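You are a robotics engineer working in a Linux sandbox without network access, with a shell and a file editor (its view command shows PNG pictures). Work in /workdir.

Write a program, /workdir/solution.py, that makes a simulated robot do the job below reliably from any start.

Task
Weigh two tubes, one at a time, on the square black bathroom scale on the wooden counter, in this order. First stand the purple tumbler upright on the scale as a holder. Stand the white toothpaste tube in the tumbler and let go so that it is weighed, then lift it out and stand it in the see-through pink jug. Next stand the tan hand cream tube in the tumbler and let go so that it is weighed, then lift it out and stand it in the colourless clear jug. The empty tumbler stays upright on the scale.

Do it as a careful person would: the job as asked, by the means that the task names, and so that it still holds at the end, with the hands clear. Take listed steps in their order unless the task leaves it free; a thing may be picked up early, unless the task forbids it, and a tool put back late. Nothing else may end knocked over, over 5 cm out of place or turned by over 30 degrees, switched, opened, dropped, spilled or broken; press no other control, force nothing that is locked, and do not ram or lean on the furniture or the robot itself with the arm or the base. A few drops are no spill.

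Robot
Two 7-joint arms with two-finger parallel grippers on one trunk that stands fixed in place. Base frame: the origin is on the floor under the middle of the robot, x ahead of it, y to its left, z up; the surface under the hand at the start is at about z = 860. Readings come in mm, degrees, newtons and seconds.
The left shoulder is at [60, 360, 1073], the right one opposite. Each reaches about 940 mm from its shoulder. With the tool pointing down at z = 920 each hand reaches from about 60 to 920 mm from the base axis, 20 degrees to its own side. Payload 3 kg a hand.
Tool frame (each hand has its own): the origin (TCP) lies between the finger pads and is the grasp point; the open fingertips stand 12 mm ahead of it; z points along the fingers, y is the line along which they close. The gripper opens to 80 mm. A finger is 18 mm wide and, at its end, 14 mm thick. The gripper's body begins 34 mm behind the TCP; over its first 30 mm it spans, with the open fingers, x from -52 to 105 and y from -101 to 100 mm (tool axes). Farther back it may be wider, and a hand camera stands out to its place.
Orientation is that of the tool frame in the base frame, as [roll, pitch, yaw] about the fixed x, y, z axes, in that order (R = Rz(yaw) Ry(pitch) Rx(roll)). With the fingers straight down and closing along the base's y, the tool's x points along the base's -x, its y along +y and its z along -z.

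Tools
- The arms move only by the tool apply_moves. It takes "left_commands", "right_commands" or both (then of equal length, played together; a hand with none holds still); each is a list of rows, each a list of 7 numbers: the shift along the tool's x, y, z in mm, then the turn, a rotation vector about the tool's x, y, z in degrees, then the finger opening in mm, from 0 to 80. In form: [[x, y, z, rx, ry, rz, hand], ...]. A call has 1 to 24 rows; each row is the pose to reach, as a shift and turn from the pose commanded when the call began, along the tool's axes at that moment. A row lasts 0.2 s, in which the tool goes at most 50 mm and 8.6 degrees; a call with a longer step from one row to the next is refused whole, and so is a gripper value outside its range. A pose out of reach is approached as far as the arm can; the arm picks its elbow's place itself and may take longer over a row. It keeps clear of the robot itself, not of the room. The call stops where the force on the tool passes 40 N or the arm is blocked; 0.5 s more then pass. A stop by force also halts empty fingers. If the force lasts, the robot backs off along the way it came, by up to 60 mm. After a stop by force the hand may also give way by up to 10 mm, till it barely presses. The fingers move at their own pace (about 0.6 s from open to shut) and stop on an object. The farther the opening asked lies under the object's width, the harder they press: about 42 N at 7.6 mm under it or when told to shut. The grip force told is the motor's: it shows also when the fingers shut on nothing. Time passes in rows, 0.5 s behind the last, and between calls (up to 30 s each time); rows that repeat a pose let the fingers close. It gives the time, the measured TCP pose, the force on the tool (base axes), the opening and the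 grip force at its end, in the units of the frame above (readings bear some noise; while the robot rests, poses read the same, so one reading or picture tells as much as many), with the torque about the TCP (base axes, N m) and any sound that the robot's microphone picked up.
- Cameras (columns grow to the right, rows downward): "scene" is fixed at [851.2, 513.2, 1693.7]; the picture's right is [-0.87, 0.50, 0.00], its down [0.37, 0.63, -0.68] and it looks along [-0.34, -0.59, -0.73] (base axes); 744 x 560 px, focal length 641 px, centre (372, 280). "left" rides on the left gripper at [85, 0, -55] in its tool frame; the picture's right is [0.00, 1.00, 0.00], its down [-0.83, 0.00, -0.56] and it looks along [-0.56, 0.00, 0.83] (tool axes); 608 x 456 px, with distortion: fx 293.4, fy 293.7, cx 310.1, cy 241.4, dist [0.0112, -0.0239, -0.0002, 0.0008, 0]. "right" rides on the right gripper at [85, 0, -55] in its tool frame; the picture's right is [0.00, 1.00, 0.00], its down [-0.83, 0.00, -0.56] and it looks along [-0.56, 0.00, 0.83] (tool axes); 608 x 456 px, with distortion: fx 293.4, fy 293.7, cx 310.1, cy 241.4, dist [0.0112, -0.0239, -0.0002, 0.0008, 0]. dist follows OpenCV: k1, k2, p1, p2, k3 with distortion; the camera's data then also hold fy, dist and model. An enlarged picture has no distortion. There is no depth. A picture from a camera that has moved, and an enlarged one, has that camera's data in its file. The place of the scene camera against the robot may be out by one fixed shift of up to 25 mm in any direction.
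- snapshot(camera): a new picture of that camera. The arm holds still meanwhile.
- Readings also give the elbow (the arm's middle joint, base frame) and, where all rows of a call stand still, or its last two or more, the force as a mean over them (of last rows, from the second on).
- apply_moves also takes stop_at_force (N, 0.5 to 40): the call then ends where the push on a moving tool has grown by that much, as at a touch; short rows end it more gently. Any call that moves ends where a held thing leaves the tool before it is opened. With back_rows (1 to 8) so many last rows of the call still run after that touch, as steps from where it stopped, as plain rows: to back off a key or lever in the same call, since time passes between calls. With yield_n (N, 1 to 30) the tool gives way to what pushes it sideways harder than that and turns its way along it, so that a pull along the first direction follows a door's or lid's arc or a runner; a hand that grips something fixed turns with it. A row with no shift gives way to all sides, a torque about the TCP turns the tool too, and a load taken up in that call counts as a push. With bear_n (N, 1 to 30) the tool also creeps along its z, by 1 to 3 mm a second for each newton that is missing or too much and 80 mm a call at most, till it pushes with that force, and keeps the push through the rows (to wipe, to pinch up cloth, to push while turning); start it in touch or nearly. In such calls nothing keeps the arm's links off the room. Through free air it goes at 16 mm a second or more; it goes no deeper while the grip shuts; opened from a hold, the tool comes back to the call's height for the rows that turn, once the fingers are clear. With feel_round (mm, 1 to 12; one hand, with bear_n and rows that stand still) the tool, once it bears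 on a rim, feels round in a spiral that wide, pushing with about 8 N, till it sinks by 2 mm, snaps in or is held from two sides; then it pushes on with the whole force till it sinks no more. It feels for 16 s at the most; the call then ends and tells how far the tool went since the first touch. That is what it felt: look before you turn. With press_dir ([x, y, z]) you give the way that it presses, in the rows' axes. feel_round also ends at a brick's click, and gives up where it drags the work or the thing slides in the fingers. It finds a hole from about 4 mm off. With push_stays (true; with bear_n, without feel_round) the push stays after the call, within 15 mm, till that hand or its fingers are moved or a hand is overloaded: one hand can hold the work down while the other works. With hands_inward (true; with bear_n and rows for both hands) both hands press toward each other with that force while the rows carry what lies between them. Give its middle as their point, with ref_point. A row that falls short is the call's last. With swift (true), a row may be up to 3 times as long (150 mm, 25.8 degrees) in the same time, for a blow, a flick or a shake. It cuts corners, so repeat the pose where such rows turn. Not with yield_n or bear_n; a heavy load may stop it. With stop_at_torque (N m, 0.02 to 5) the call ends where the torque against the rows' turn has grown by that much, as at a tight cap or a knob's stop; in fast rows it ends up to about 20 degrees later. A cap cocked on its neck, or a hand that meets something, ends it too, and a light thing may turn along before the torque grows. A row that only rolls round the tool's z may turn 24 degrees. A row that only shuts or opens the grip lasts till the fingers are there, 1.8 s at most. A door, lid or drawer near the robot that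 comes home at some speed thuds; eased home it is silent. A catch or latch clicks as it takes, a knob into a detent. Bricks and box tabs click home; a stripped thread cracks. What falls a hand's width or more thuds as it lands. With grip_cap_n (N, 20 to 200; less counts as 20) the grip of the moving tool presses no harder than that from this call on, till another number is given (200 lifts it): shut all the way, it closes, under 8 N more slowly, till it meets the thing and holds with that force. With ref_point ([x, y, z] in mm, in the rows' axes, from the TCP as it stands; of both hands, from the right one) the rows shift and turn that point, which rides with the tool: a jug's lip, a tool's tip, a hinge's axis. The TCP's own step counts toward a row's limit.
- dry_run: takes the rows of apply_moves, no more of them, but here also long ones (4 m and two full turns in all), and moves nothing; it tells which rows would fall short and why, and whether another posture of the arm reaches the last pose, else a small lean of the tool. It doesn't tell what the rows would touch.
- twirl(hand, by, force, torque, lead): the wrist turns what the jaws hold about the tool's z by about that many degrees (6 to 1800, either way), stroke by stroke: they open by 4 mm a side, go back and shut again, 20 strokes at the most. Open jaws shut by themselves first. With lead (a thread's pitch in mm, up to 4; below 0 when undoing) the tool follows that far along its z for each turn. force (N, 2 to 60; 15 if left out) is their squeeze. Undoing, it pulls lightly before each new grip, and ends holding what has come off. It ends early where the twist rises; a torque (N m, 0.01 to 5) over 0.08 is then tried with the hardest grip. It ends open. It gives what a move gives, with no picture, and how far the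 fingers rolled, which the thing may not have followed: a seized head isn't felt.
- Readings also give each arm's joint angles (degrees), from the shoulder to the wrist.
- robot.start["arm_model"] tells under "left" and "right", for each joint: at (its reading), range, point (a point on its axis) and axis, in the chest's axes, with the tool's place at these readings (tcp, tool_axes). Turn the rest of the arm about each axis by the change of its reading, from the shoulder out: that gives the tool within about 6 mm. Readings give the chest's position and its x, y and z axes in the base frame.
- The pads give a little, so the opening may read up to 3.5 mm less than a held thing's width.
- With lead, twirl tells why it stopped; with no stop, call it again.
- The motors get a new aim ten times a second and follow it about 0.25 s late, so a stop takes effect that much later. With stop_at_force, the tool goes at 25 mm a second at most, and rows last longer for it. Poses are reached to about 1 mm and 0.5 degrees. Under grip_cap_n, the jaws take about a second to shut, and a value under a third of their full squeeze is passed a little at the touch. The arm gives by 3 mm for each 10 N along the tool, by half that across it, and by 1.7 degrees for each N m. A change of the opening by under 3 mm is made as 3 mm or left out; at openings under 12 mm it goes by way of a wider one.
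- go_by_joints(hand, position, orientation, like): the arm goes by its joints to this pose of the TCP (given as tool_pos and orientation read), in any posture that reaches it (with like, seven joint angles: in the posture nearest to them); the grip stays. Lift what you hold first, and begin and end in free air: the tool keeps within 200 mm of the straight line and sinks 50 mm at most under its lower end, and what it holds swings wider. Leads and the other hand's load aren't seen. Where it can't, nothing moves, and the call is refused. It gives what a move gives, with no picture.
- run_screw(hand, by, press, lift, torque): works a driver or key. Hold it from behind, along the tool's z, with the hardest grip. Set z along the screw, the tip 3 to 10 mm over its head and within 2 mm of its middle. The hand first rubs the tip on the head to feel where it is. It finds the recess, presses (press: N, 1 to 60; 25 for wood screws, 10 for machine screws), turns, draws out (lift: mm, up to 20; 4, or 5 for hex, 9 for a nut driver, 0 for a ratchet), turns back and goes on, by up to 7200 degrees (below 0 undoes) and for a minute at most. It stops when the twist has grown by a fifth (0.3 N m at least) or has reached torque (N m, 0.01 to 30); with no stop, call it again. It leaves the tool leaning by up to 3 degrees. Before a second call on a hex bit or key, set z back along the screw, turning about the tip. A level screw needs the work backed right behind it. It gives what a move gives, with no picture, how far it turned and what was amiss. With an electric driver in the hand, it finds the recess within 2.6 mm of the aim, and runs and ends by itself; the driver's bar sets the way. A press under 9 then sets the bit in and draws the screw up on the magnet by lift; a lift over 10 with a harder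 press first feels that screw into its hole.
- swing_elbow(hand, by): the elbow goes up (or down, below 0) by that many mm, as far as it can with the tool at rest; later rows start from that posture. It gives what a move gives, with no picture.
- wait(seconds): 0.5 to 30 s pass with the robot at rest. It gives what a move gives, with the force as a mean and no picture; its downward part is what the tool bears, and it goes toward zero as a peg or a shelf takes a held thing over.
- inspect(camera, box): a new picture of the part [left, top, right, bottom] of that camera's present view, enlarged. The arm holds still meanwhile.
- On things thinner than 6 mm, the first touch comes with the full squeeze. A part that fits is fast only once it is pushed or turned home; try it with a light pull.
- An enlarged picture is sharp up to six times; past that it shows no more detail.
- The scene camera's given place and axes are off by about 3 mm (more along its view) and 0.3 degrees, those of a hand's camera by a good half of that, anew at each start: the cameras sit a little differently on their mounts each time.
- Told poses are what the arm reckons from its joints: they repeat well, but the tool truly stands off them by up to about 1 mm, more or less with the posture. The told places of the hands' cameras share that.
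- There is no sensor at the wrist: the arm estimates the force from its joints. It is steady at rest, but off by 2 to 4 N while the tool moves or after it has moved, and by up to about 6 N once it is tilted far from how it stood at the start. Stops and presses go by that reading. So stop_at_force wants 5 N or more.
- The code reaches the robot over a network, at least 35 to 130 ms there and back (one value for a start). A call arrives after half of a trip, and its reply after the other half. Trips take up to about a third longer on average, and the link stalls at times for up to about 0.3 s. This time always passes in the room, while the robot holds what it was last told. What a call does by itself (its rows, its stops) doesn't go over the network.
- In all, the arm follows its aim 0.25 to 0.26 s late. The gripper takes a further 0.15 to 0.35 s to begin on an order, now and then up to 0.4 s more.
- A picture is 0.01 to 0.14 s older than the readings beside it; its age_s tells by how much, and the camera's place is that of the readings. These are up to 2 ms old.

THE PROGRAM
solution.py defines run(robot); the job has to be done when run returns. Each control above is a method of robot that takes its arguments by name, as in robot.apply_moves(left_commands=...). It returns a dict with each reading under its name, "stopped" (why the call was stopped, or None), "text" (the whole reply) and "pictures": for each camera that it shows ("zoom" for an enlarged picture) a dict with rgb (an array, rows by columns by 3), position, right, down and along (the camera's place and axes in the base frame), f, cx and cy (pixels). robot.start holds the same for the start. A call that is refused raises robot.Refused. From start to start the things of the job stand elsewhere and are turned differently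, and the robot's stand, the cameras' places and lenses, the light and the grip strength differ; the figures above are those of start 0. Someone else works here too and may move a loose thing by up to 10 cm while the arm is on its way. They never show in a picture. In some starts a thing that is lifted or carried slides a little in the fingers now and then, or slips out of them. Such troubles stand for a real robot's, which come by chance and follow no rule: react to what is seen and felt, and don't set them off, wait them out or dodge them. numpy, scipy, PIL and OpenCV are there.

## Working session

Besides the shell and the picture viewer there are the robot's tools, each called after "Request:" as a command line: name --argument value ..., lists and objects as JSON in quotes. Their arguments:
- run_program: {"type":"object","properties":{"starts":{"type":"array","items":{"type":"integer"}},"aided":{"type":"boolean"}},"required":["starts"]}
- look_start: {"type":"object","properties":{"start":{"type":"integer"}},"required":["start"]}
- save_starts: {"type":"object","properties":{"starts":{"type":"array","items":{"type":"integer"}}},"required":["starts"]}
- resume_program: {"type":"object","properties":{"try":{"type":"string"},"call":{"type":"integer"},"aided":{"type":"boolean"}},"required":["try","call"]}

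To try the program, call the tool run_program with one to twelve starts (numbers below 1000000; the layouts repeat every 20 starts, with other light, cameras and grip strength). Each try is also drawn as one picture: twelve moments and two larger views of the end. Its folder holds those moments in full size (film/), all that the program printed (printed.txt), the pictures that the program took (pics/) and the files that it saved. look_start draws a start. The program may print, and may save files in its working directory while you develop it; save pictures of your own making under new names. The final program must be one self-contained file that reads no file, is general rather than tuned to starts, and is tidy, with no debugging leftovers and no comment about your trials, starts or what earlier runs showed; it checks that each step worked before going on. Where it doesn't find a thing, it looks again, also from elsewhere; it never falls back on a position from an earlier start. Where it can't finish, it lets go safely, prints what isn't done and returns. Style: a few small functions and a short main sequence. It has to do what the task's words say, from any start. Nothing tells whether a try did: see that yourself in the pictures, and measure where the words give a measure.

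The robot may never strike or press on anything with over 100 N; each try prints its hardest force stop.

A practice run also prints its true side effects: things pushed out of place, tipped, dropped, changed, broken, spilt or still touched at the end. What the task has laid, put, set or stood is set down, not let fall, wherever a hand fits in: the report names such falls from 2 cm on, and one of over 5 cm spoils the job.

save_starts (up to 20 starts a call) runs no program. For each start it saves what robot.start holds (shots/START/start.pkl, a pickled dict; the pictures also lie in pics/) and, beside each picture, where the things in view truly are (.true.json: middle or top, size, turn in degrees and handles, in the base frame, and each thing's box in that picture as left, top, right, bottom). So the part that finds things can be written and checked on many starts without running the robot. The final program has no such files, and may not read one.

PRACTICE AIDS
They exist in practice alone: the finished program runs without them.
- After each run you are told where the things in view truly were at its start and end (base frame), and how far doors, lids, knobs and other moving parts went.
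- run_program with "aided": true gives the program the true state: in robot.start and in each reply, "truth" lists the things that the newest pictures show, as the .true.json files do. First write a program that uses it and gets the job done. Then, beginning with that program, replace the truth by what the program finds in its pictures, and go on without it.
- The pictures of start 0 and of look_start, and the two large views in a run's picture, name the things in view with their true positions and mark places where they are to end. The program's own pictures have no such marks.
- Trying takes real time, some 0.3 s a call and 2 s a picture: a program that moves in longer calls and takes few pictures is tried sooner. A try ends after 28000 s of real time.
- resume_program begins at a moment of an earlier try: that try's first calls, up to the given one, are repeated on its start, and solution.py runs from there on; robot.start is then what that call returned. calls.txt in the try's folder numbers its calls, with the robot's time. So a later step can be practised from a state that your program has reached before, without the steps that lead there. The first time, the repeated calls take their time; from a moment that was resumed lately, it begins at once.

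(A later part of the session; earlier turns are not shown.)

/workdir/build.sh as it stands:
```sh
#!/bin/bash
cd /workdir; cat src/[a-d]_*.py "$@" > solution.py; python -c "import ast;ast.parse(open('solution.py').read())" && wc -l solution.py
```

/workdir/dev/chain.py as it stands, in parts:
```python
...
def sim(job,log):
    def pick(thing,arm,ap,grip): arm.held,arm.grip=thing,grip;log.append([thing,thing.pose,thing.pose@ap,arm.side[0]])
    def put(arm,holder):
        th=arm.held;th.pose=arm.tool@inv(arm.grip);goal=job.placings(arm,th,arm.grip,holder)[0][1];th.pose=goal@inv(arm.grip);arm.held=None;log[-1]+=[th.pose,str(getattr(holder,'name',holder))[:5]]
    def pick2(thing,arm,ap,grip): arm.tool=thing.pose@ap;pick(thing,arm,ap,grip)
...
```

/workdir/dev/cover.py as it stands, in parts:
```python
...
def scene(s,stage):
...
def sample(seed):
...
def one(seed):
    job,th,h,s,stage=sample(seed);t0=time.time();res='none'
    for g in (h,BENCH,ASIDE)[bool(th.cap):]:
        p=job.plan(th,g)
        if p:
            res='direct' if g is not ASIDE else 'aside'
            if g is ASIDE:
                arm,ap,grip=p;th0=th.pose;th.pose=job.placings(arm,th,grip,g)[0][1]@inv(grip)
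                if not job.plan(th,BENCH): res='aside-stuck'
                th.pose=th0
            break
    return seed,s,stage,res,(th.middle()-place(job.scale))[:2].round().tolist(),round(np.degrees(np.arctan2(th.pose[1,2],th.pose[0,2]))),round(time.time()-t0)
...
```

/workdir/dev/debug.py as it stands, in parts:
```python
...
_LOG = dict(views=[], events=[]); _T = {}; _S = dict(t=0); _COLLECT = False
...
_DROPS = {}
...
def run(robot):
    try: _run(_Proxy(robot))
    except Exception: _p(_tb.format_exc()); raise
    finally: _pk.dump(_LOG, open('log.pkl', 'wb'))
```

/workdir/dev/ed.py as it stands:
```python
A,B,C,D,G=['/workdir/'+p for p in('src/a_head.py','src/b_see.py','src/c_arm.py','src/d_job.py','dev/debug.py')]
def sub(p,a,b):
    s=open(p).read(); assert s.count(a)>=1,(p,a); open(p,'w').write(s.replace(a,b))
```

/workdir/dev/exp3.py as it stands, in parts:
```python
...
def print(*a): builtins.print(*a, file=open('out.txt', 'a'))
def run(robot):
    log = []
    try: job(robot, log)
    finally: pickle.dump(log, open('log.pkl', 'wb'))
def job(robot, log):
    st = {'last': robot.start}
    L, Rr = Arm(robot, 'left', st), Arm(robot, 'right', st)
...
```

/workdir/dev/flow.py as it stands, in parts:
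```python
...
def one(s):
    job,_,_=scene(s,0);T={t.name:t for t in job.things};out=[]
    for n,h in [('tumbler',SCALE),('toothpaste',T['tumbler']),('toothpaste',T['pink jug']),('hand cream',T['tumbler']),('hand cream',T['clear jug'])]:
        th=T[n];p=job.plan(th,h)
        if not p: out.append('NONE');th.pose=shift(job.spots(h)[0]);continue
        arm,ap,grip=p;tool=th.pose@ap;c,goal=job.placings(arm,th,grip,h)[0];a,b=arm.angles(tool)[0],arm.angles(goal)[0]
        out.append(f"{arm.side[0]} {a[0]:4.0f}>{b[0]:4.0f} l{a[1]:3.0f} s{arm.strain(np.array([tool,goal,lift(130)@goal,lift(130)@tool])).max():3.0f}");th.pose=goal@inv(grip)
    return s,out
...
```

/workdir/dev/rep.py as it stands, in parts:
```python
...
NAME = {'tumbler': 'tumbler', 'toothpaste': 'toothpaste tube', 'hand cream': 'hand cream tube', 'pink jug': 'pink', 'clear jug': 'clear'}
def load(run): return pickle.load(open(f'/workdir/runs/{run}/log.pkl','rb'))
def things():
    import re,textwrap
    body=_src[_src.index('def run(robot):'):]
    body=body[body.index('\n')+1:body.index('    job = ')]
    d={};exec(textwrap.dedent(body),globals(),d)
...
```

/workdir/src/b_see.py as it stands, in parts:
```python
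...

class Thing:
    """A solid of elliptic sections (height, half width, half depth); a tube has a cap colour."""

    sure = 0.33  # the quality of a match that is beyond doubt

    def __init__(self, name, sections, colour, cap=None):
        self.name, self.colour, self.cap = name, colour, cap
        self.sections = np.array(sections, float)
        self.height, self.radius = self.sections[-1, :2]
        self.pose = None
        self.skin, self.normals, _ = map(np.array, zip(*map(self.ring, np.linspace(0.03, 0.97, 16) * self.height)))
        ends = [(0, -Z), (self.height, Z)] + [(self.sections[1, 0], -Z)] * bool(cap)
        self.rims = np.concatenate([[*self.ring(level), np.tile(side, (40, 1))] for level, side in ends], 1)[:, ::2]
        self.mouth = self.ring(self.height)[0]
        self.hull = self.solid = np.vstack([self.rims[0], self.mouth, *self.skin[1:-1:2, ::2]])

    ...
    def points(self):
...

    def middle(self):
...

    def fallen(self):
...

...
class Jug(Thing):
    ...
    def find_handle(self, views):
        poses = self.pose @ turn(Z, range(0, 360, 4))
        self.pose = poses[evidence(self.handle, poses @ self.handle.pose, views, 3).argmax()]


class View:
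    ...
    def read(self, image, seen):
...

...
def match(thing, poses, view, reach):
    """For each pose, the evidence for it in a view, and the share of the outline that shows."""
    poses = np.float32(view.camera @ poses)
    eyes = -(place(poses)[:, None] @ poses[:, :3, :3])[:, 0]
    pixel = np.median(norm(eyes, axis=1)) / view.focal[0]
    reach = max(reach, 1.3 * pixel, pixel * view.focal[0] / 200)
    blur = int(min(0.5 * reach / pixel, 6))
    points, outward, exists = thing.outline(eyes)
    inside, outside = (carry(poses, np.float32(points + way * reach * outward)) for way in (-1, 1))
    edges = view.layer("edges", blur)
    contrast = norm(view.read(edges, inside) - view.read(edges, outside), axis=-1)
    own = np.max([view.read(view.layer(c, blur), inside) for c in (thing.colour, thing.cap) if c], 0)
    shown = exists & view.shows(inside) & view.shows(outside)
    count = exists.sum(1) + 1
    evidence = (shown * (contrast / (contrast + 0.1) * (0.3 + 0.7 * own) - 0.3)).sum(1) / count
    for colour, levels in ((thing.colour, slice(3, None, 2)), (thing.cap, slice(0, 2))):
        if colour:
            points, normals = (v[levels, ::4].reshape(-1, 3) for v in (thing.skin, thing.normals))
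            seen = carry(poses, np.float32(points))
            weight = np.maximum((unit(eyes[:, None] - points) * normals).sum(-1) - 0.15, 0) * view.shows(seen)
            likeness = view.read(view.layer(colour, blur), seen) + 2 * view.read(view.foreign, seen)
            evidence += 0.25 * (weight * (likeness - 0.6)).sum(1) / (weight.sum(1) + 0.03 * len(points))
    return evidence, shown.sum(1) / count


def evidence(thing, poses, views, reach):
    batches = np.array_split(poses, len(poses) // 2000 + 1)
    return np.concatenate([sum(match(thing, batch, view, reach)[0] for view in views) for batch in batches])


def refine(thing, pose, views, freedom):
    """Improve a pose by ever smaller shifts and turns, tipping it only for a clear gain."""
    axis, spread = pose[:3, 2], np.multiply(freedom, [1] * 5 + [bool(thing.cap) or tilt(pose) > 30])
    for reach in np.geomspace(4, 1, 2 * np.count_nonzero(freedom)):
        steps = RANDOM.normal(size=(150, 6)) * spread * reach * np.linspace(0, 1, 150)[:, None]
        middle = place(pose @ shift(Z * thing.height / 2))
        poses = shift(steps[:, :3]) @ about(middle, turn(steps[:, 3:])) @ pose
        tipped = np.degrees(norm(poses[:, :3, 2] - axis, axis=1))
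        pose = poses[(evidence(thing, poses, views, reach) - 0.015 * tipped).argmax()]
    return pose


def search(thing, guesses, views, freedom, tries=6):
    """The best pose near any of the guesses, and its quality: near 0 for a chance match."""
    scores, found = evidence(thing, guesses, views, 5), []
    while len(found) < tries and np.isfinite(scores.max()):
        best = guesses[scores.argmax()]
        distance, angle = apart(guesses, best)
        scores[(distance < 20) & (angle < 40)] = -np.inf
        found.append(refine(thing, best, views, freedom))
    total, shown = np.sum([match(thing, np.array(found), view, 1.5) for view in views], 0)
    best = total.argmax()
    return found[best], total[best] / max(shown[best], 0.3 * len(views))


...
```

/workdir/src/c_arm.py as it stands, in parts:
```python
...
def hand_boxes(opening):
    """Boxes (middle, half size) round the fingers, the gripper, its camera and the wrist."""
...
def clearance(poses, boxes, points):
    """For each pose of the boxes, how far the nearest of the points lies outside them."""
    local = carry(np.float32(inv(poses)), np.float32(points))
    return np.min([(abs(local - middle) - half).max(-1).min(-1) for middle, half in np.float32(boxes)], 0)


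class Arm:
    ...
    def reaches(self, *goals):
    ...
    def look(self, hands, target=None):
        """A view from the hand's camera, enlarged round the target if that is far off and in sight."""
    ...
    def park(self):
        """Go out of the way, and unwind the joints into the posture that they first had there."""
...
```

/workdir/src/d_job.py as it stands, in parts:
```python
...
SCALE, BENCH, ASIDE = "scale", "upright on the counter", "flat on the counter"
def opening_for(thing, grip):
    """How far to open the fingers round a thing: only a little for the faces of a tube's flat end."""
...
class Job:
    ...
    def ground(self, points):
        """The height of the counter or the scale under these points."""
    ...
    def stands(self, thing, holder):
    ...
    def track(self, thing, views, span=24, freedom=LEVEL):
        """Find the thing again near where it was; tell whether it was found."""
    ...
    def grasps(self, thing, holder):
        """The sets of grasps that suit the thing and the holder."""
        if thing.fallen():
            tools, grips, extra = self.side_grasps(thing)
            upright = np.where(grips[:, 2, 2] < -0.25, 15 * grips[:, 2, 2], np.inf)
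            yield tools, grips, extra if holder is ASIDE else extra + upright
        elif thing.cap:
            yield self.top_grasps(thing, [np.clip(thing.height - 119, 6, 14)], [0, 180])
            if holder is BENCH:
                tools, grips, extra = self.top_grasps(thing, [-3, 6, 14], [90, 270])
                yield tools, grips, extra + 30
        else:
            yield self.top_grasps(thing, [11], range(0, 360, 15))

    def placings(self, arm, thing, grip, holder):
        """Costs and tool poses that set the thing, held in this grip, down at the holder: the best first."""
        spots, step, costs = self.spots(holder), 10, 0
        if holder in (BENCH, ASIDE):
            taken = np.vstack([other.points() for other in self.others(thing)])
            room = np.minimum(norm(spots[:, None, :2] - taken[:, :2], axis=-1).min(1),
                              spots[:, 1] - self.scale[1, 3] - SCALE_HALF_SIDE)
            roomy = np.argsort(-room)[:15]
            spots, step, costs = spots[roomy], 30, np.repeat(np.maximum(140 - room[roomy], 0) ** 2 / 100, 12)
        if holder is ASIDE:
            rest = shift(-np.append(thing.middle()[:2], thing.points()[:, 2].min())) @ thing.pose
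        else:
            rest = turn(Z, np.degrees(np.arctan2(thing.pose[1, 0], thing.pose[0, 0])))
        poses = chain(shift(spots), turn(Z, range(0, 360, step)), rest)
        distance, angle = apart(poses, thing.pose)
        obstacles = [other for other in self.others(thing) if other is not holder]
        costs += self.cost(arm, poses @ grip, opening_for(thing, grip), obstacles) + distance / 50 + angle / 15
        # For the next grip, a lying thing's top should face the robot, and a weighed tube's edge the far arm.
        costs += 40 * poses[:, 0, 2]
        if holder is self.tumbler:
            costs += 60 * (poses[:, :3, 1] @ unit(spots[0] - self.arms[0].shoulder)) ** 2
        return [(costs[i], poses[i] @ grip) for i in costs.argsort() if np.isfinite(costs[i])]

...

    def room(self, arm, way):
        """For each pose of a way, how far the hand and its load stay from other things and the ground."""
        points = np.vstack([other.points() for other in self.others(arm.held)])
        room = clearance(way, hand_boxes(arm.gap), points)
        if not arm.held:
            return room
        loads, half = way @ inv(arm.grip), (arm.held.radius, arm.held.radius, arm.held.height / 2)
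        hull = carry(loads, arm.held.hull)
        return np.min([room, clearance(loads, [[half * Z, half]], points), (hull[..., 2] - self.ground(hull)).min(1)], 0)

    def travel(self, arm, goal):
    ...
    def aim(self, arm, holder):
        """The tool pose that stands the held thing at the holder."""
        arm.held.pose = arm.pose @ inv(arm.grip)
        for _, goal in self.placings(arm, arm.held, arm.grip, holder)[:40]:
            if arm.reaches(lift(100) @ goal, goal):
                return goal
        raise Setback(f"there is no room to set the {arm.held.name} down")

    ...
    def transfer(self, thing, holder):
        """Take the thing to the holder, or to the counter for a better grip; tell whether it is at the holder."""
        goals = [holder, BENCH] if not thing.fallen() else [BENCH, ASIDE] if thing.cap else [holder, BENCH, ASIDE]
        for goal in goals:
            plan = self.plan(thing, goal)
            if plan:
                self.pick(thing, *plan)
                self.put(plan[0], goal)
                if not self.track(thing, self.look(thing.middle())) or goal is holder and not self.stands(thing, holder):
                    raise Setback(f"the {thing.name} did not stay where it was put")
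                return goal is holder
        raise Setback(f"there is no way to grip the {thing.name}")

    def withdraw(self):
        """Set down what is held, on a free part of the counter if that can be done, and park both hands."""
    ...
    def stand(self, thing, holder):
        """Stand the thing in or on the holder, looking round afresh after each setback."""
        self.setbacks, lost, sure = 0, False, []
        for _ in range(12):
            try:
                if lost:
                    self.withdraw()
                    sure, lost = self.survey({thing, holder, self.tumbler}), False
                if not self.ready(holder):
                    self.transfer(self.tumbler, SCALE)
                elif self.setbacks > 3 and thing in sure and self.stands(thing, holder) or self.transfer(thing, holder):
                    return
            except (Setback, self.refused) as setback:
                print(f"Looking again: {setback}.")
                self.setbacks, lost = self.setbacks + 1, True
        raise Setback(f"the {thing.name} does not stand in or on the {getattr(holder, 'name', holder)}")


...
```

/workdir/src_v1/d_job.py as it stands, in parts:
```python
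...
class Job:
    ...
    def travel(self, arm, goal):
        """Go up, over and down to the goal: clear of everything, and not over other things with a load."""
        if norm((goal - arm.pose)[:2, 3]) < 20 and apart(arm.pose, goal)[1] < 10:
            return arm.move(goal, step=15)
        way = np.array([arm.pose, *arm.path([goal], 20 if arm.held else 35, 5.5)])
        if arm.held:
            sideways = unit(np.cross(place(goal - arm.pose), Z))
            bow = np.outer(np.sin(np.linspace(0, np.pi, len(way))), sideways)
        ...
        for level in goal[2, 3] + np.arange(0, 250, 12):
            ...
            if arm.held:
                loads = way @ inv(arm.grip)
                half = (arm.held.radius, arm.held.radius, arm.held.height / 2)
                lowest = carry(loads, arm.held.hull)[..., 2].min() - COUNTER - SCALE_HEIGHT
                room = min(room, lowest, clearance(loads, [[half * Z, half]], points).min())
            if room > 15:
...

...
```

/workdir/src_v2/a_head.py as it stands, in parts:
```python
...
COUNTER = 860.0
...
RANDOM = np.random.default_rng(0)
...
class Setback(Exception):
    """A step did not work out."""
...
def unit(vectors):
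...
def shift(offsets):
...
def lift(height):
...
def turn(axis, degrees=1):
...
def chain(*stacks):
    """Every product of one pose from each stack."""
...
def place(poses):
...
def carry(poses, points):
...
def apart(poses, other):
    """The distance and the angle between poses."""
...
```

View /workdir/view/a.png

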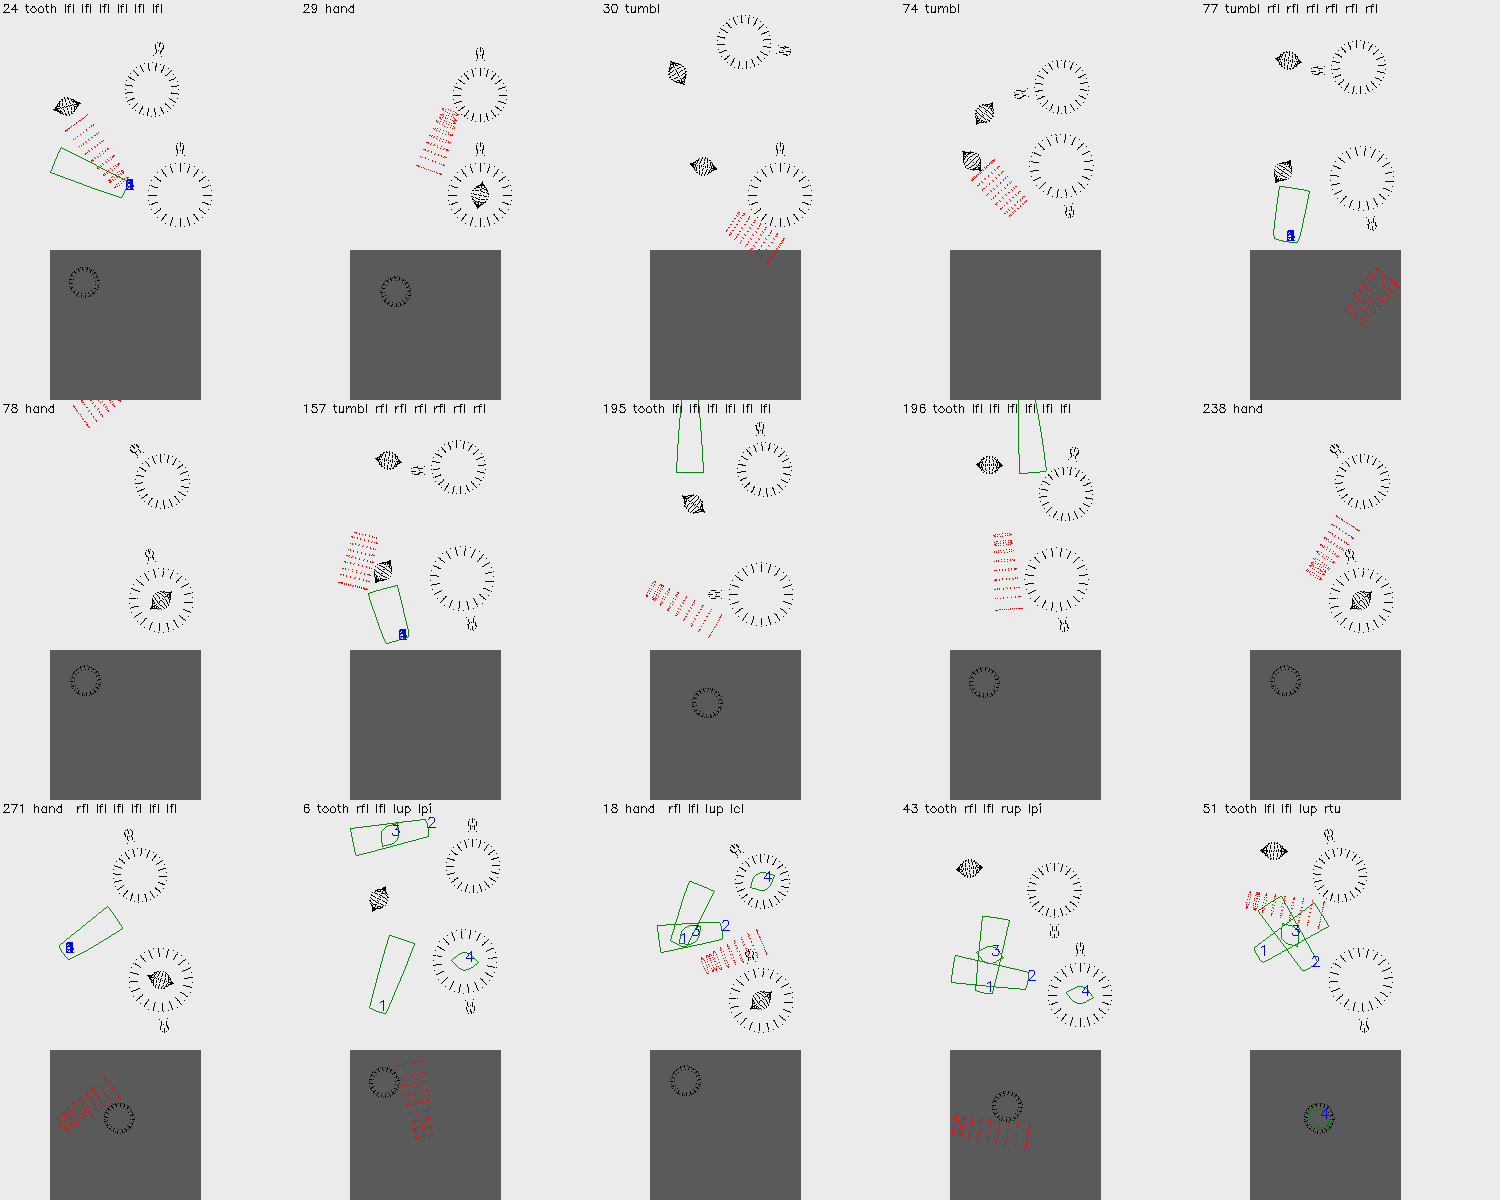

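```bash
cd /workdir/dev && python - <<'E'
from ed import *
s=open(D).read()
a=s.index('    def placings(');b=s.index('    def room(')
s=s[:a]+'''    def rests(self, thing, holder):
        """Poses in which to set the thing down at the holder, and how awkward each makes the next grip."""
        spots, others = self.spots(holder), self.others(thing)
        if holder is ASIDE:
            rest = shift(-np.append(thing.middle()[:2], thing.points()[:, 2].min())) @ thing.pose
        else:
            rest = turn(Z, np.degrees(np.arctan2(thing.pose[1, 0], thing.pose[0, 0])))
        poses = chain(shift(spots), turn(Z, range(0, 360, 10 if len(spots) == 1 else 30)), rest)
        distance, angle = apart(poses, thing.pose)
        costs = distance / 50 + angle / 15
        if holder is self.tumbler:
            costs += 60 * (poses[:, :3, 1] @ unit(spots[0] - self.arms[0].shoulder)) ** 2
        if holder in (BENCH, ASIDE):
            room = clearance(poses, [thing.box], np.vstack([other.points() for other in others]))
            free = (room > 15) & (self.ground(carry(poses, thing.hull)).max(1) == COUNTER)
            poses, costs = poses[free], (costs + np.maximum(110 - room, 0) ** 2 / 100)[free]
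        if holder is ASIDE:
            _, grips, extra = next(self.grasps(thing, BENCH))
            costs += np.min([self.cost(arm, poses @ grip, 80, others).clip(0, 150)
                             for arm in self.arms for grip in grips[extra.argsort()[:4]]], 0)
        return poses, costs

    def placings(self, arm, thing, grip, holder, rests):
        """Costs and tool poses that set the thing, held in this grip, down at the holder: the best first."""
        tools, obstacles = rests[0] @ grip, [other for other in self.others(thing) if other is not holder]
        costs = rests[1] + self.cost(arm, tools, opening_for(thing, grip), obstacles)
        return [(costs[i], tools[i]) for i in costs.argsort() if np.isfinite(costs[i])]

    def plan(self, thing, holder):
        """The arm, its pose on the thing and its grip by which to take the thing to the holder, or None."""
        options, rests = [], self.rests(thing, holder)
        for tools, grips, extra in self.grasps(thing, holder):
            opening = opening_for(thing, grips[0])
            extra[clearance(tools, hand_boxes(opening), thing.points()) < 0] = np.inf
            extra += RANDOM.uniform(0, 8 * self.setbacks, len(extra))
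            for arm in self.arms:
                costs = self.cost(arm, tools, opening, self.others(thing)) + extra
                options += [(costs[i] + cost, arm, tools[i], grips[i], goal)
                            for i in costs.argsort()[:16] if np.isfinite(costs[i])
                            for cost, goal in self.placings(arm, thing, grips[i], holder, rests)[:3]]
        for _, arm, tool, grip, goal in sorted(options, key=lambda option: option[0])[:40]:
            self.arms[arm is self.arms[0]].park()
            if arm.reaches(lift(100) @ tool, tool, lift(100) @ goal, goal):
                return arm, inv(thing.pose) @ tool, grip
        return None

'''+s[b:]
open(D,'w').write(s)
sub(D,'self.placings(arm, arm.held, arm.grip, holder)[:40]','self.placings(arm, arm.held, arm.grip, holder, self.rests(arm.held, holder))[:40]')
sub(D,'''        loads, half = way @ inv(arm.grip), (arm.held.radius, arm.held.radius, arm.held.height / 2)
        hull = carry(loads, arm.held.hull)
        return np.min([room, clearance(loads, [[half * Z, half]], points), (hull[..., 2] - self.ground(hull)).min(1)], 0)
''','''        loads = way @ inv(arm.grip)
        hull = carry(loads, arm.held.hull)
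        return np.min([room, clearance(loads, [arm.held.box], points), (hull[..., 2] - self.ground(hull)).min(1)], 0)
''')
sub(B,'''        self.pose = None
''','''        self.box = [Z * self.height / 2, (self.radius, self.radius, self.height / 2)]
        self.pose = None
''')
sub(C,'''    local = carry(np.float32(inv(poses)), np.float32(points))
    return np.min([(abs(local - middle) - half).max(-1).min(-1) for middle, half in np.float32(boxes)], 0)
''','''    local = carry(np.float32(inv(poses)), np.float32(points)).transpose(2, 0, 1).copy()
    boxes = np.float32(boxes)[..., None, None]
    return np.min([(abs(local - middle) - half).max(0).min(1) for middle, half in boxes], 0)
''')
for f in('chain.py','cover.py','flow.py'):
    t=open(f).read()
    t=t.replace('job.placings(arm,th,arm.grip,holder)','job.placings(arm,th,arm.grip,holder,job.rests(th,holder))').replace('job.placings(arm,th,grip,g)','job.placings(arm,th,grip,g,job.rests(th,g))').replace('job.placings(arm,th,grip,h)','job.placings(arm,th,grip,h,job.rests(th,h))')
    open(f,'w').write(t)
E
time python chain.py 6 18 24 29 30 43 51 54 63 72 74 77 78 111 157 178 195 196 201 238 271 291
```

```text
[((False, 0), 5), ((False, 6), 6), ((True, 3), 8), ((True, 4), 3)] time 1.7 failed [6, 29, 30, 74, 77, 78, 157, 178, 195, 196, 238]
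real	0m20.334s
user	0m38.495s
sys	0m0.496s
```

View /workdir/view/a.png

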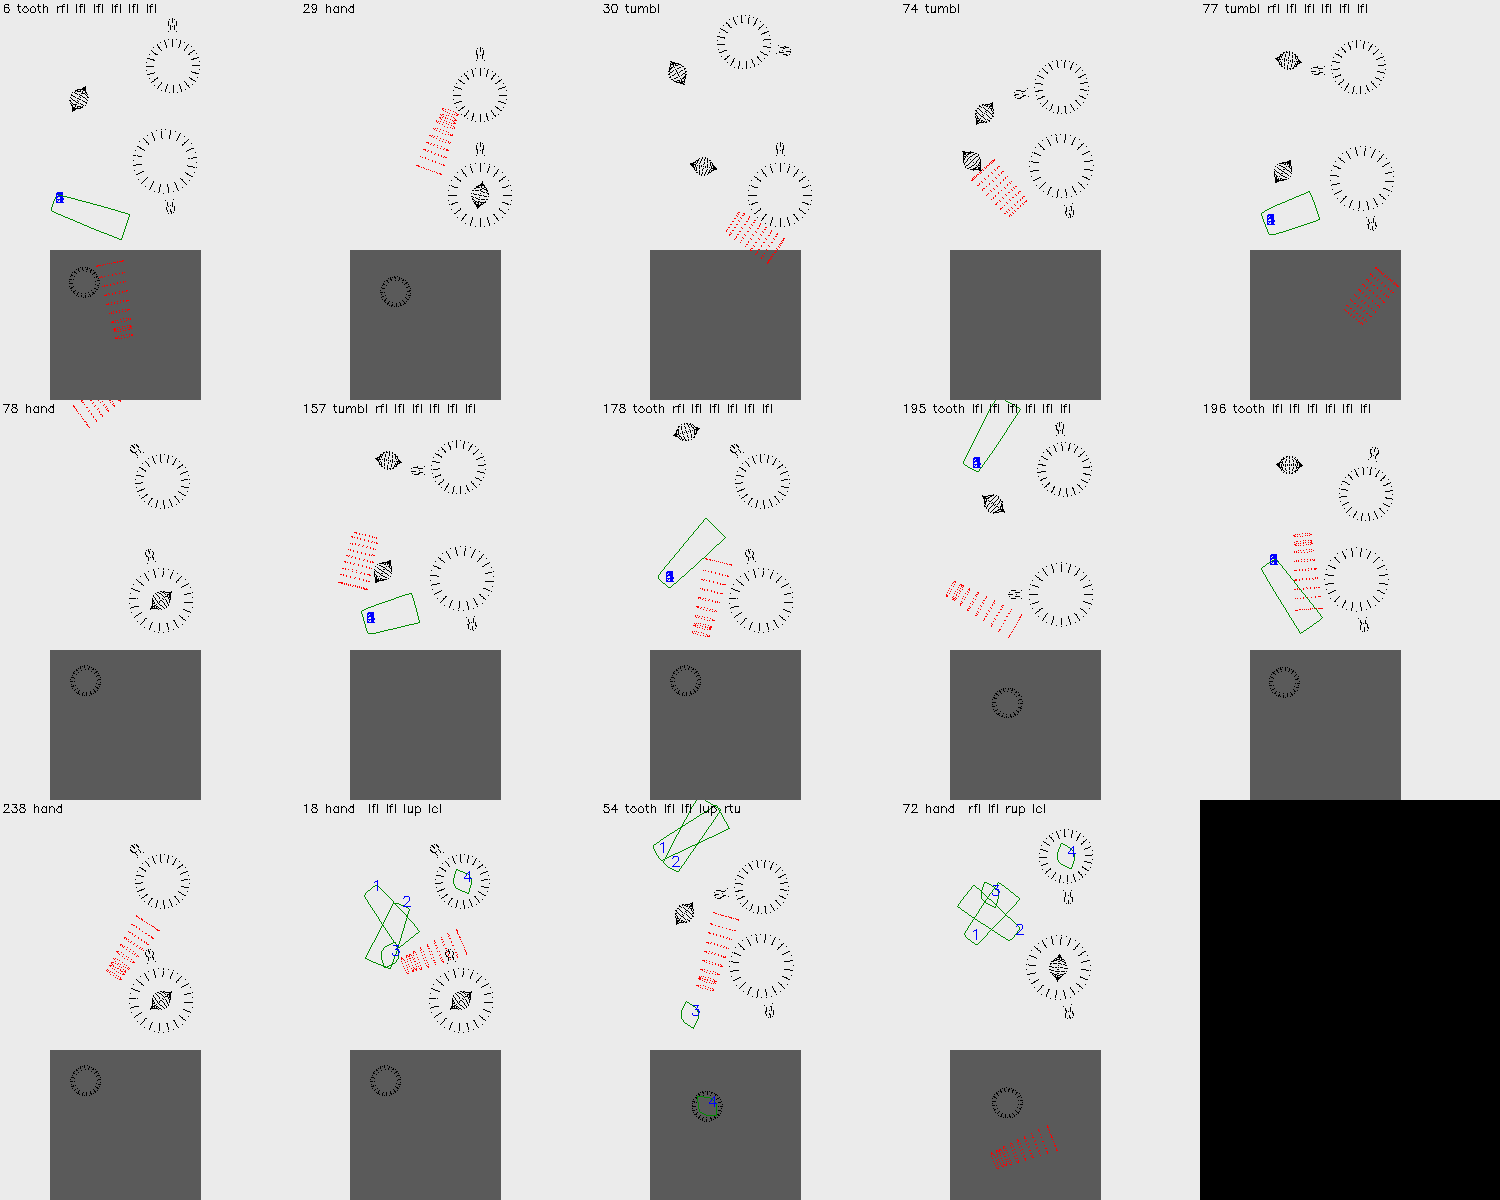

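```bash
cd /workdir/dev && python - <<'E'
from ed import *
sub(D,'''            yield tools, grips, extra if holder is ASIDE else extra + upright
''','''            yield tools, grips, extra + (30 * abs(grips[:, 2, 2]) if holder is ASIDE else upright)
''')
sub(D,'costs.argsort()[:16]','costs.argsort()[:40]')
sub(D,'''            costs += np.min([self.cost(arm, poses @ grip, 80, others).clip(0, 150)
                             for arm in self.arms for grip in grips[extra.argsort()[:4]]], 0)
''','''            costs += 20 * poses[:, 0, 2] + np.min([self.cost(arm, poses @ grip, 80, others).clip(0, 150)
                                                   for arm in self.arms for grip in grips[extra.argsort()[:4]]], 0)
''')
E
time python chain.py 0 400
```

```text
[((False, 0), 6), ((True, 1), 65), ((True, 2), 201), ((True, 3), 124), ((True, 4), 4)] time 1.0 failed [29, 30, 74, 78, 238, 323]
real	3m37.615s
user	7m3.663s
sys	0m1.529s
```

View /workdir/view/a.png

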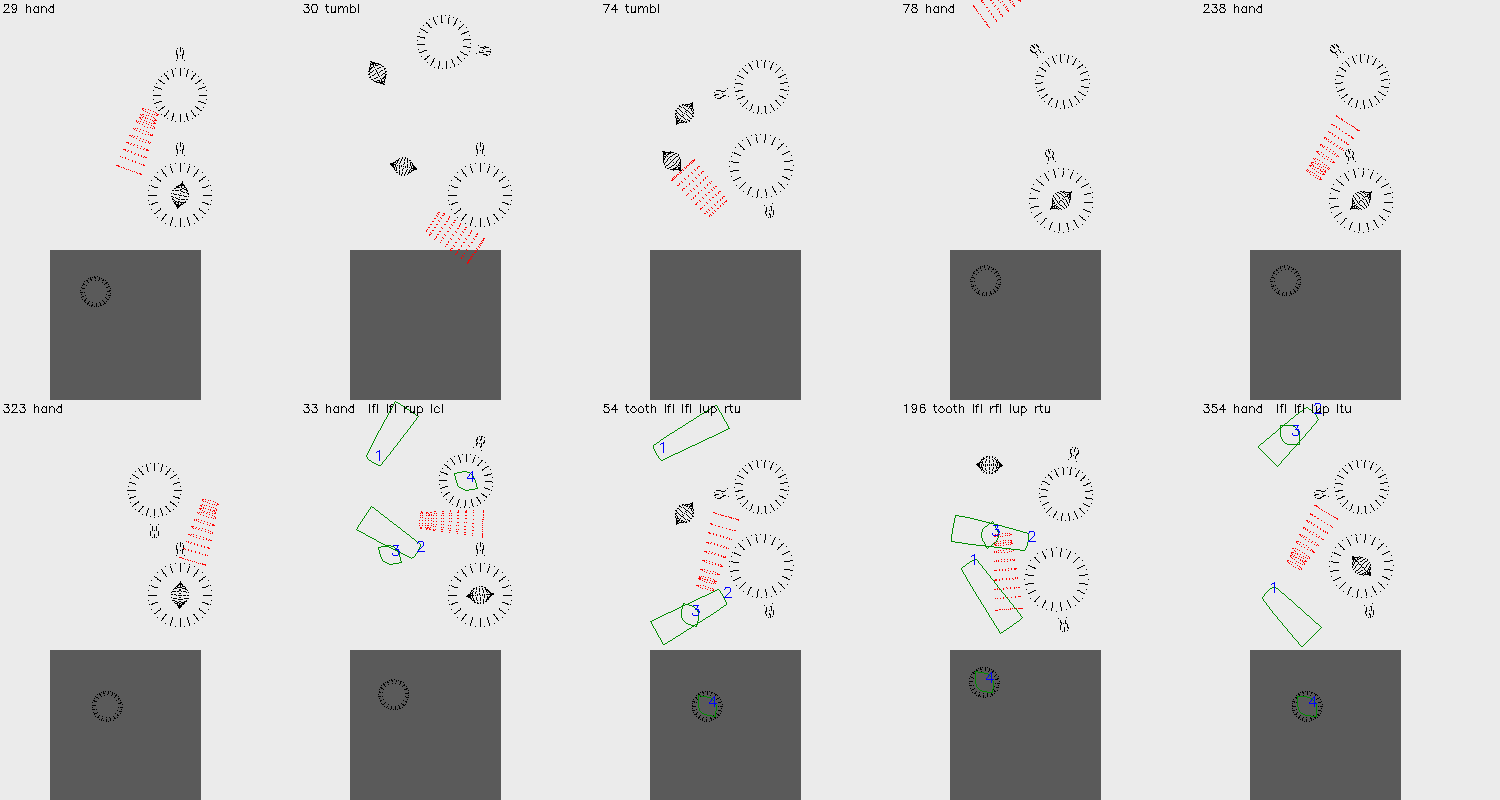

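```bash
cd /workdir/dev && cat > t107.py <<'E'
from chain import *
L=load('016_start107')
for i in (17,19):
  for drop in (0,1):
    job,th,h=scene(7,0);th.pose=L['events'][i]['poses']['tumbler'];log=[];sim(job,log)
    if drop: job.things[3].pose=None
    try:
        for _ in range(5):
            if job.transfer(th,h): break
    except Setback as e: log.append([0,0,0,'',0,str(e)])
    print(i,drop,[(l[3],l[5]) for l in log])
E
python t107.py
python - <<'E'
from ed import *
sub(B,'''    return evidence, shown.sum(1) / count
''','''    nearness = (300 / pixel / view.focal[0]) ** NEAR
    return evidence * nearness, shown.sum(1) / count * nearness
''')
sub(B,'class Thing:','import os; NEAR = float(os.environ.get("NEAR", 0.5))\nclass Thing:')
E
for n in 0.5 1; do NEAR=$n python ev.py '016_*'; done
```

```text
17 0 [('r', 'flat '), ('r', 'scale')]
17 1 [('r', 'flat '), ('l', 'scale')]
19 0 [('', 'there is no way to grip the tumbler')]
19 1 [('r', 'flat '), ('r', 'scale')]
clear holder  n 19 q min 0.26 med 0.36 foot 2.6/5.2 top 2.6/5.2 z 0.5/0.5 yaw 0.0/0.0 tilt 0.0/0.0 worst start106:41 start101:44
hand  bench   n 19 q min 0.29 med 0.38 foot 2.1/4.5 top 2.1/4.5 z 0.5/0.5 yaw 1.3/11.7 tilt 0.0/0.0 worst start108:24 start105:38
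hand  jug     n  9 q min 0.39 med 0.46 foot 2.8/6.9 top 2.8/6.9 z 0.0/0.0 yaw 2.3/4.6 tilt 0.0/0.0 worst start106:89 start108:38
pink  holder  n 11 q min 0.19 med 0.32 foot 2.9/4.9 top 2.9/4.9 z 0.0/0.0 yaw 0.0/0.0 tilt 0.0/0.0 worst start106:24 start101:29
tooth bench   n 18 q min 0.33 med 0.45 foot 2.4/5.4 top 2.4/5.4 z 0.0/0.0 yaw 1.5/6.7 tilt 0.0/0.0 worst start108:11 start101:18
tooth jug     n  9 q min 0.23 med 0.38 foot 3.7/7.4 top 3.7/7.4 z 0.0/0.0 yaw 6.6/15.1 tilt 0.0/0.0 worst start108:23 start103:21
tumbl free    n 74 q min 0.36 med 0.49 foot 2.2/12.3 top 2.2/12.3 z 0.0/0.0 yaw 0.0/0.0 tilt 0.0/0.0 worst start108:16 start102:21
tumbl holder  n 18 q min 0.40 med 0.51 foot 2.4/12.5 top 2.4/12.5 z 0.0/0.0 yaw 0.0/0.0 tilt 0.0/0.0 worst start108:14 start102:19
clear holder  n 19 q min 0.18 med 0.27 foot 2.7/5.2 top 2.7/5.2 z 0.5/0.5 yaw 0.0/0.0 tilt 0.0/0.0 worst start106:45 start101:44
hand  bench   n 19 q min 0.26 med 0.37 foot 2.1/6.0 top 2.1/6.0 z 0.5/0.5 yaw 1.4/10.6 tilt 0.0/0.0 worst start108:24 start101:33
hand  jug     n  9 q min 0.37 med 0.44 foot 2.7/11.1 top 2.7/11.1 z 0.0/0.0 yaw 4.1/9.0 tilt 0.0/0.0 worst start106:89 start101:45
pink  holder  n 11 q min 0.16 med 0.23 foot 2.9/5.8 top 2.9/5.8 z 0.0/0.0 yaw 0.0/0.0 tilt 0.0/0.0 worst start106:24 start101:29
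tooth bench   n 18 q min 0.31 med 0.44 foot 2.7/3.8 top 2.7/3.8 z 0.0/0.0 yaw 1.8/12.5 tilt 0.0/0.0 worst start108:11 start105:9
tooth jug     n  9 q min 0.21 med 0.36 foot 4.2/7.4 top 4.2/7.4 z 0.0/0.0 yaw 7.5/16.3 tilt 0.0/0.0 worst start108:23 start103:21
tumbl free    n 74 q min 0.35 med 0.49 foot 2.5/12.4 top 2.5/12.4 z 0.0/0.0 yaw 0.0/0.0 tilt 0.0/0.0 worst start108:16 start102:21
tumbl holder  n 18 q min 0.41 med 0.48 foot 2.4/12.5 top 2.4/12.5 z 0.0/0.0 yaw 0.0/0.0 tilt 0.0/0.0 worst start108:14 start102:19
```

```bash
cd /workdir/dev && python - <<'E'
from ed import *
sub(B,'''    nearness = (300 / pixel / view.focal[0]) ** NEAR
    return evidence * nearness, shown.sum(1) / count * nearness
''','''    return evidence, shown.sum(1) / count
''')
sub(B,'import os; NEAR = float(os.environ.get("NEAR", 0.5))\n','')
sub(B,'''    batches = np.array_split(poses, len(poses) // 2000 + 1)
    return np.concatenate([sum(match(thing, batch, view, reach)[0] for view in views) for batch in batches])
''','''    """The matches summed over the views, of which the nearer ones count for more."""
    weights = np.array([norm(carry(view.camera, place(poses)).mean(0)) for view in views]) ** -0.5
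    batches = np.array_split(poses, len(poses) // 2000 + 1)
    matches = np.concatenate([[match(thing, batch, view, reach) for view in views] for batch in batches], -1)
    return np.tensordot(weights / weights.mean(), matches, 1)
''')
sub(B,'(evidence(thing, poses, views, reach) - 0.015','(evidence(thing, poses, views, reach)[0] - 0.015')
sub(B,'evidence(thing, guesses, views, 5), []','evidence(thing, guesses, views, 5)[0], []')
sub(B,'views, 3).argmax()','views, 3)[0].argmax()')
sub(B,'''    total, shown = np.sum([match(thing, np.array(found), view, 1.5) for view in views], 0)
    best = total.argmax()
''','''    total, shown = evidence(thing, np.array(found), views, 1.5)
    moved = 0 if thing.pose is None else apart(np.array(found), thing.pose)[0].clip(0, 60)
    best = (total - moved / 1000).argmax()
''')
sub(D,'''        raise Setback(f"there is no way to grip the {thing.name}")
''','''        tubes = [t for t in self.others(thing) if t.cap and not t.fallen() and not self.in_vessel(t)]
        for tube in tubes if thing.fallen() else ():
            pose, tube.pose = tube.pose, None
            blocks, tube.pose = self.plan(thing, ASIDE), pose
            if blocks:
                self.transfer(tube, BENCH)
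                return False
        raise Setback(f"there is no way to grip the {thing.name}")
''')
E
sed -n '/def transfer/,/def withdraw/p' ../src/d_job.py
```

```text
    def transfer(self, thing, holder):
        """Take the thing to the holder, or to the counter for a better grip; tell whether it is at the holder."""
        goals = [holder, BENCH] if not thing.fallen() else [BENCH, ASIDE] if thing.cap else [holder, BENCH, ASIDE]
        for goal in goals:
            plan = self.plan(thing, goal)
            if plan:
                self.pick(thing, *plan)
                self.put(plan[0], goal)
                if not self.track(thing, self.look(thing.middle())) or goal is holder and not self.stands(thing, holder):
                    raise Setback(f"the {thing.name} did not stay where it was put")
                return goal is holder
        tubes = [t for t in self.others(thing) if t.cap and not t.fallen() and not self.in_vessel(t)]
        for tube in tubes if thing.fallen() else ():
            pose, tube.pose = tube.pose, None
            blocks, tube.pose = self.plan(thing, ASIDE), pose
            if blocks:
                self.transfer(tube, BENCH)
                return False
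        raise Setback(f"there is no way to grip the {thing.name}")

    def withdraw(self):
```

```bash
cd /workdir/dev && python - <<'E'
from ed import *
s=open(D).read()
a=s.index('    def transfer(');b=s.index('    def withdraw(')
s=s[:a]+'''    def transfer(self, thing, holder):
        """Take the thing to the holder and see that it stays there; tell whether there was a way to."""
        plan = self.plan(thing, holder)
        if plan:
            self.pick(thing, *plan)
            self.put(plan[0], holder)
            seen = self.track(thing, self.look(thing.middle()))
            if not seen or holder not in (BENCH, ASIDE) and not self.stands(thing, holder):
                raise Setback(f"the {thing.name} did not stay where it was put")
        return bool(plan)

    def advance(self, thing, holder):
        """Take the thing to the holder, or else prepare a better grip; tell whether it is at the holder."""
        if not (thing.cap and thing.fallen()) and self.transfer(thing, holder):
            return True
        moves = [(thing, BENCH)]
        if thing.fallen():
            near = [t for t in self.others(thing) if t.cap and norm(t.middle() - thing.middle()) < 170]
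            moves += [(thing, ASIDE)] + [(t, BENCH) for t in near if not any(self.stands(t, j) for j in self.jugs)]
        if not any(self.transfer(*move) for move in moves):
            raise Setback(f"there is no way to grip the {thing.name}")
        return False

'''+s[b:]
s=s.replace('self.transfer(self.tumbler, SCALE)','self.advance(self.tumbler, SCALE)').replace('or self.transfer(thing, holder):\n                    return\n','or self.advance(thing, holder):\n                    return\n').replace('for _ in range(12):','for _ in range(15):')
open(D,'w').write(s)
for f in('chain.py','t107.py'):
    t=open(f).read().replace('job.transfer(','job.advance(');open(f,'w').write(t)
sub(G,"finally: _pk.dump(_LOG, open('log.pkl', 'wb'))","""finally:
        _LOG['views'] = [({**p, 'rgb': cv2.imencode('.png', p['rgb'])[1]}, h, w) for p, h, w in _LOG['views']]
        _pk.dump(_LOG, open('log.pkl', 'wb'))""")
t=open('rep.py').read().replace("def load(run): return pickle.load(open(f'/workdir/runs/{run}/log.pkl','rb'))","""def load(run):
    L=pickle.load(open(f'/workdir/runs/{run}/log.pkl','rb'))
    for p,_,_ in L['views']:
        if p['rgb'].ndim<3: p['rgb']=cv2.imdecode(p['rgb'],1)
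    return L""");open('rep.py','w').write(t)
E
python t107.py; python chain.py 29 30 74 78 238 323; python flow.py | grep -c NONE; python ev.py '016_*'; cat drops.py
```

```text
17 0 [('r', 'flat '), ('r', 'scale')]
17 1 [('r', 'flat '), ('l', 'scale')]
19 0 [('l', 'uprig'), ('r', 'flat '), ('r', 'scale')]
19 1 [('r', 'flat '), ('r', 'scale')]
[((False, 0), 5), ((True, 3), 1)] time 0.5 failed [29, 30, 78, 238, 323]
0
clear holder  n 19 q min 0.32 med 0.43 foot 2.7/5.2 top 2.7/5.2 z 0.5/0.5 yaw 0.0/0.0 tilt 0.0/0.0 worst start106:41 start101:44
hand  bench   n 19 q min 0.28 med 0.37 foot 1.9/4.4 top 1.9/4.4 z 0.5/0.5 yaw 1.2/11.7 tilt 0.0/0.0 worst start108:24 start105:38
hand  jug     n  9 q min 0.40 med 0.46 foot 2.7/6.1 top 2.7/6.1 z 0.0/0.0 yaw 3.1/7.8 tilt 0.0/0.0 worst start106:89 start103:34
pink  holder  n 11 q min 0.23 med 0.39 foot 3.0/5.0 top 3.0/5.0 z 0.0/0.0 yaw 0.0/0.0 tilt 0.0/0.0 worst start106:24 start101:29
tooth bench   n 18 q min 0.33 med 0.45 foot 2.4/5.4 top 2.4/5.4 z 0.0/0.0 yaw 1.7/6.6 tilt 0.0/0.0 worst start108:11 start101:18
tooth jug     n  9 q min 0.24 med 0.35 foot 3.7/7.4 top 3.7/7.4 z 0.0/0.0 yaw 6.4/16.5 tilt 0.0/0.0 worst start108:23 start103:21
tumbl free    n 74 q min 0.36 med 0.49 foot 2.2/12.4 top 2.2/12.4 z 0.0/0.0 yaw 0.0/0.0 tilt 0.0/0.0 worst start108:16 start102:21
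tumbl holder  n 18 q min 0.40 med 0.51 foot 2.4/12.5 top 2.4/12.5 z 0.0/0.0 yaw 0.0/0.0 tilt 0.0/0.0 worst start108:14 start102:19
import random as _rd
_DROPS.update({k: _rd.uniform(0.6, 0.95) for k in _rd.sample([('tumbler', 'scale'), ('toothpaste', 'tumbler'), ('toothpaste', 'pink jug'), ('hand cream', 'tumbler'), ('hand cream', 'clear jug')], 3)})
```

```bash
cd /workdir && cat > dev/drops.py <<'E'
import random as _rd
_DROPS.update({k: _rd.uniform(0.35, 0.85) for k in [('tumbler', 'scale')] * (_rd.random() < 0.6) + _rd.sample([('toothpaste', 'tumbler'), ('toothpaste', 'pink jug'), ('hand cream', 'tumbler'), ('hand cream', 'clear jug')], 2)})
E
./build.sh dev/debug.py dev/drops.py
```

```text
943 solution.py
```

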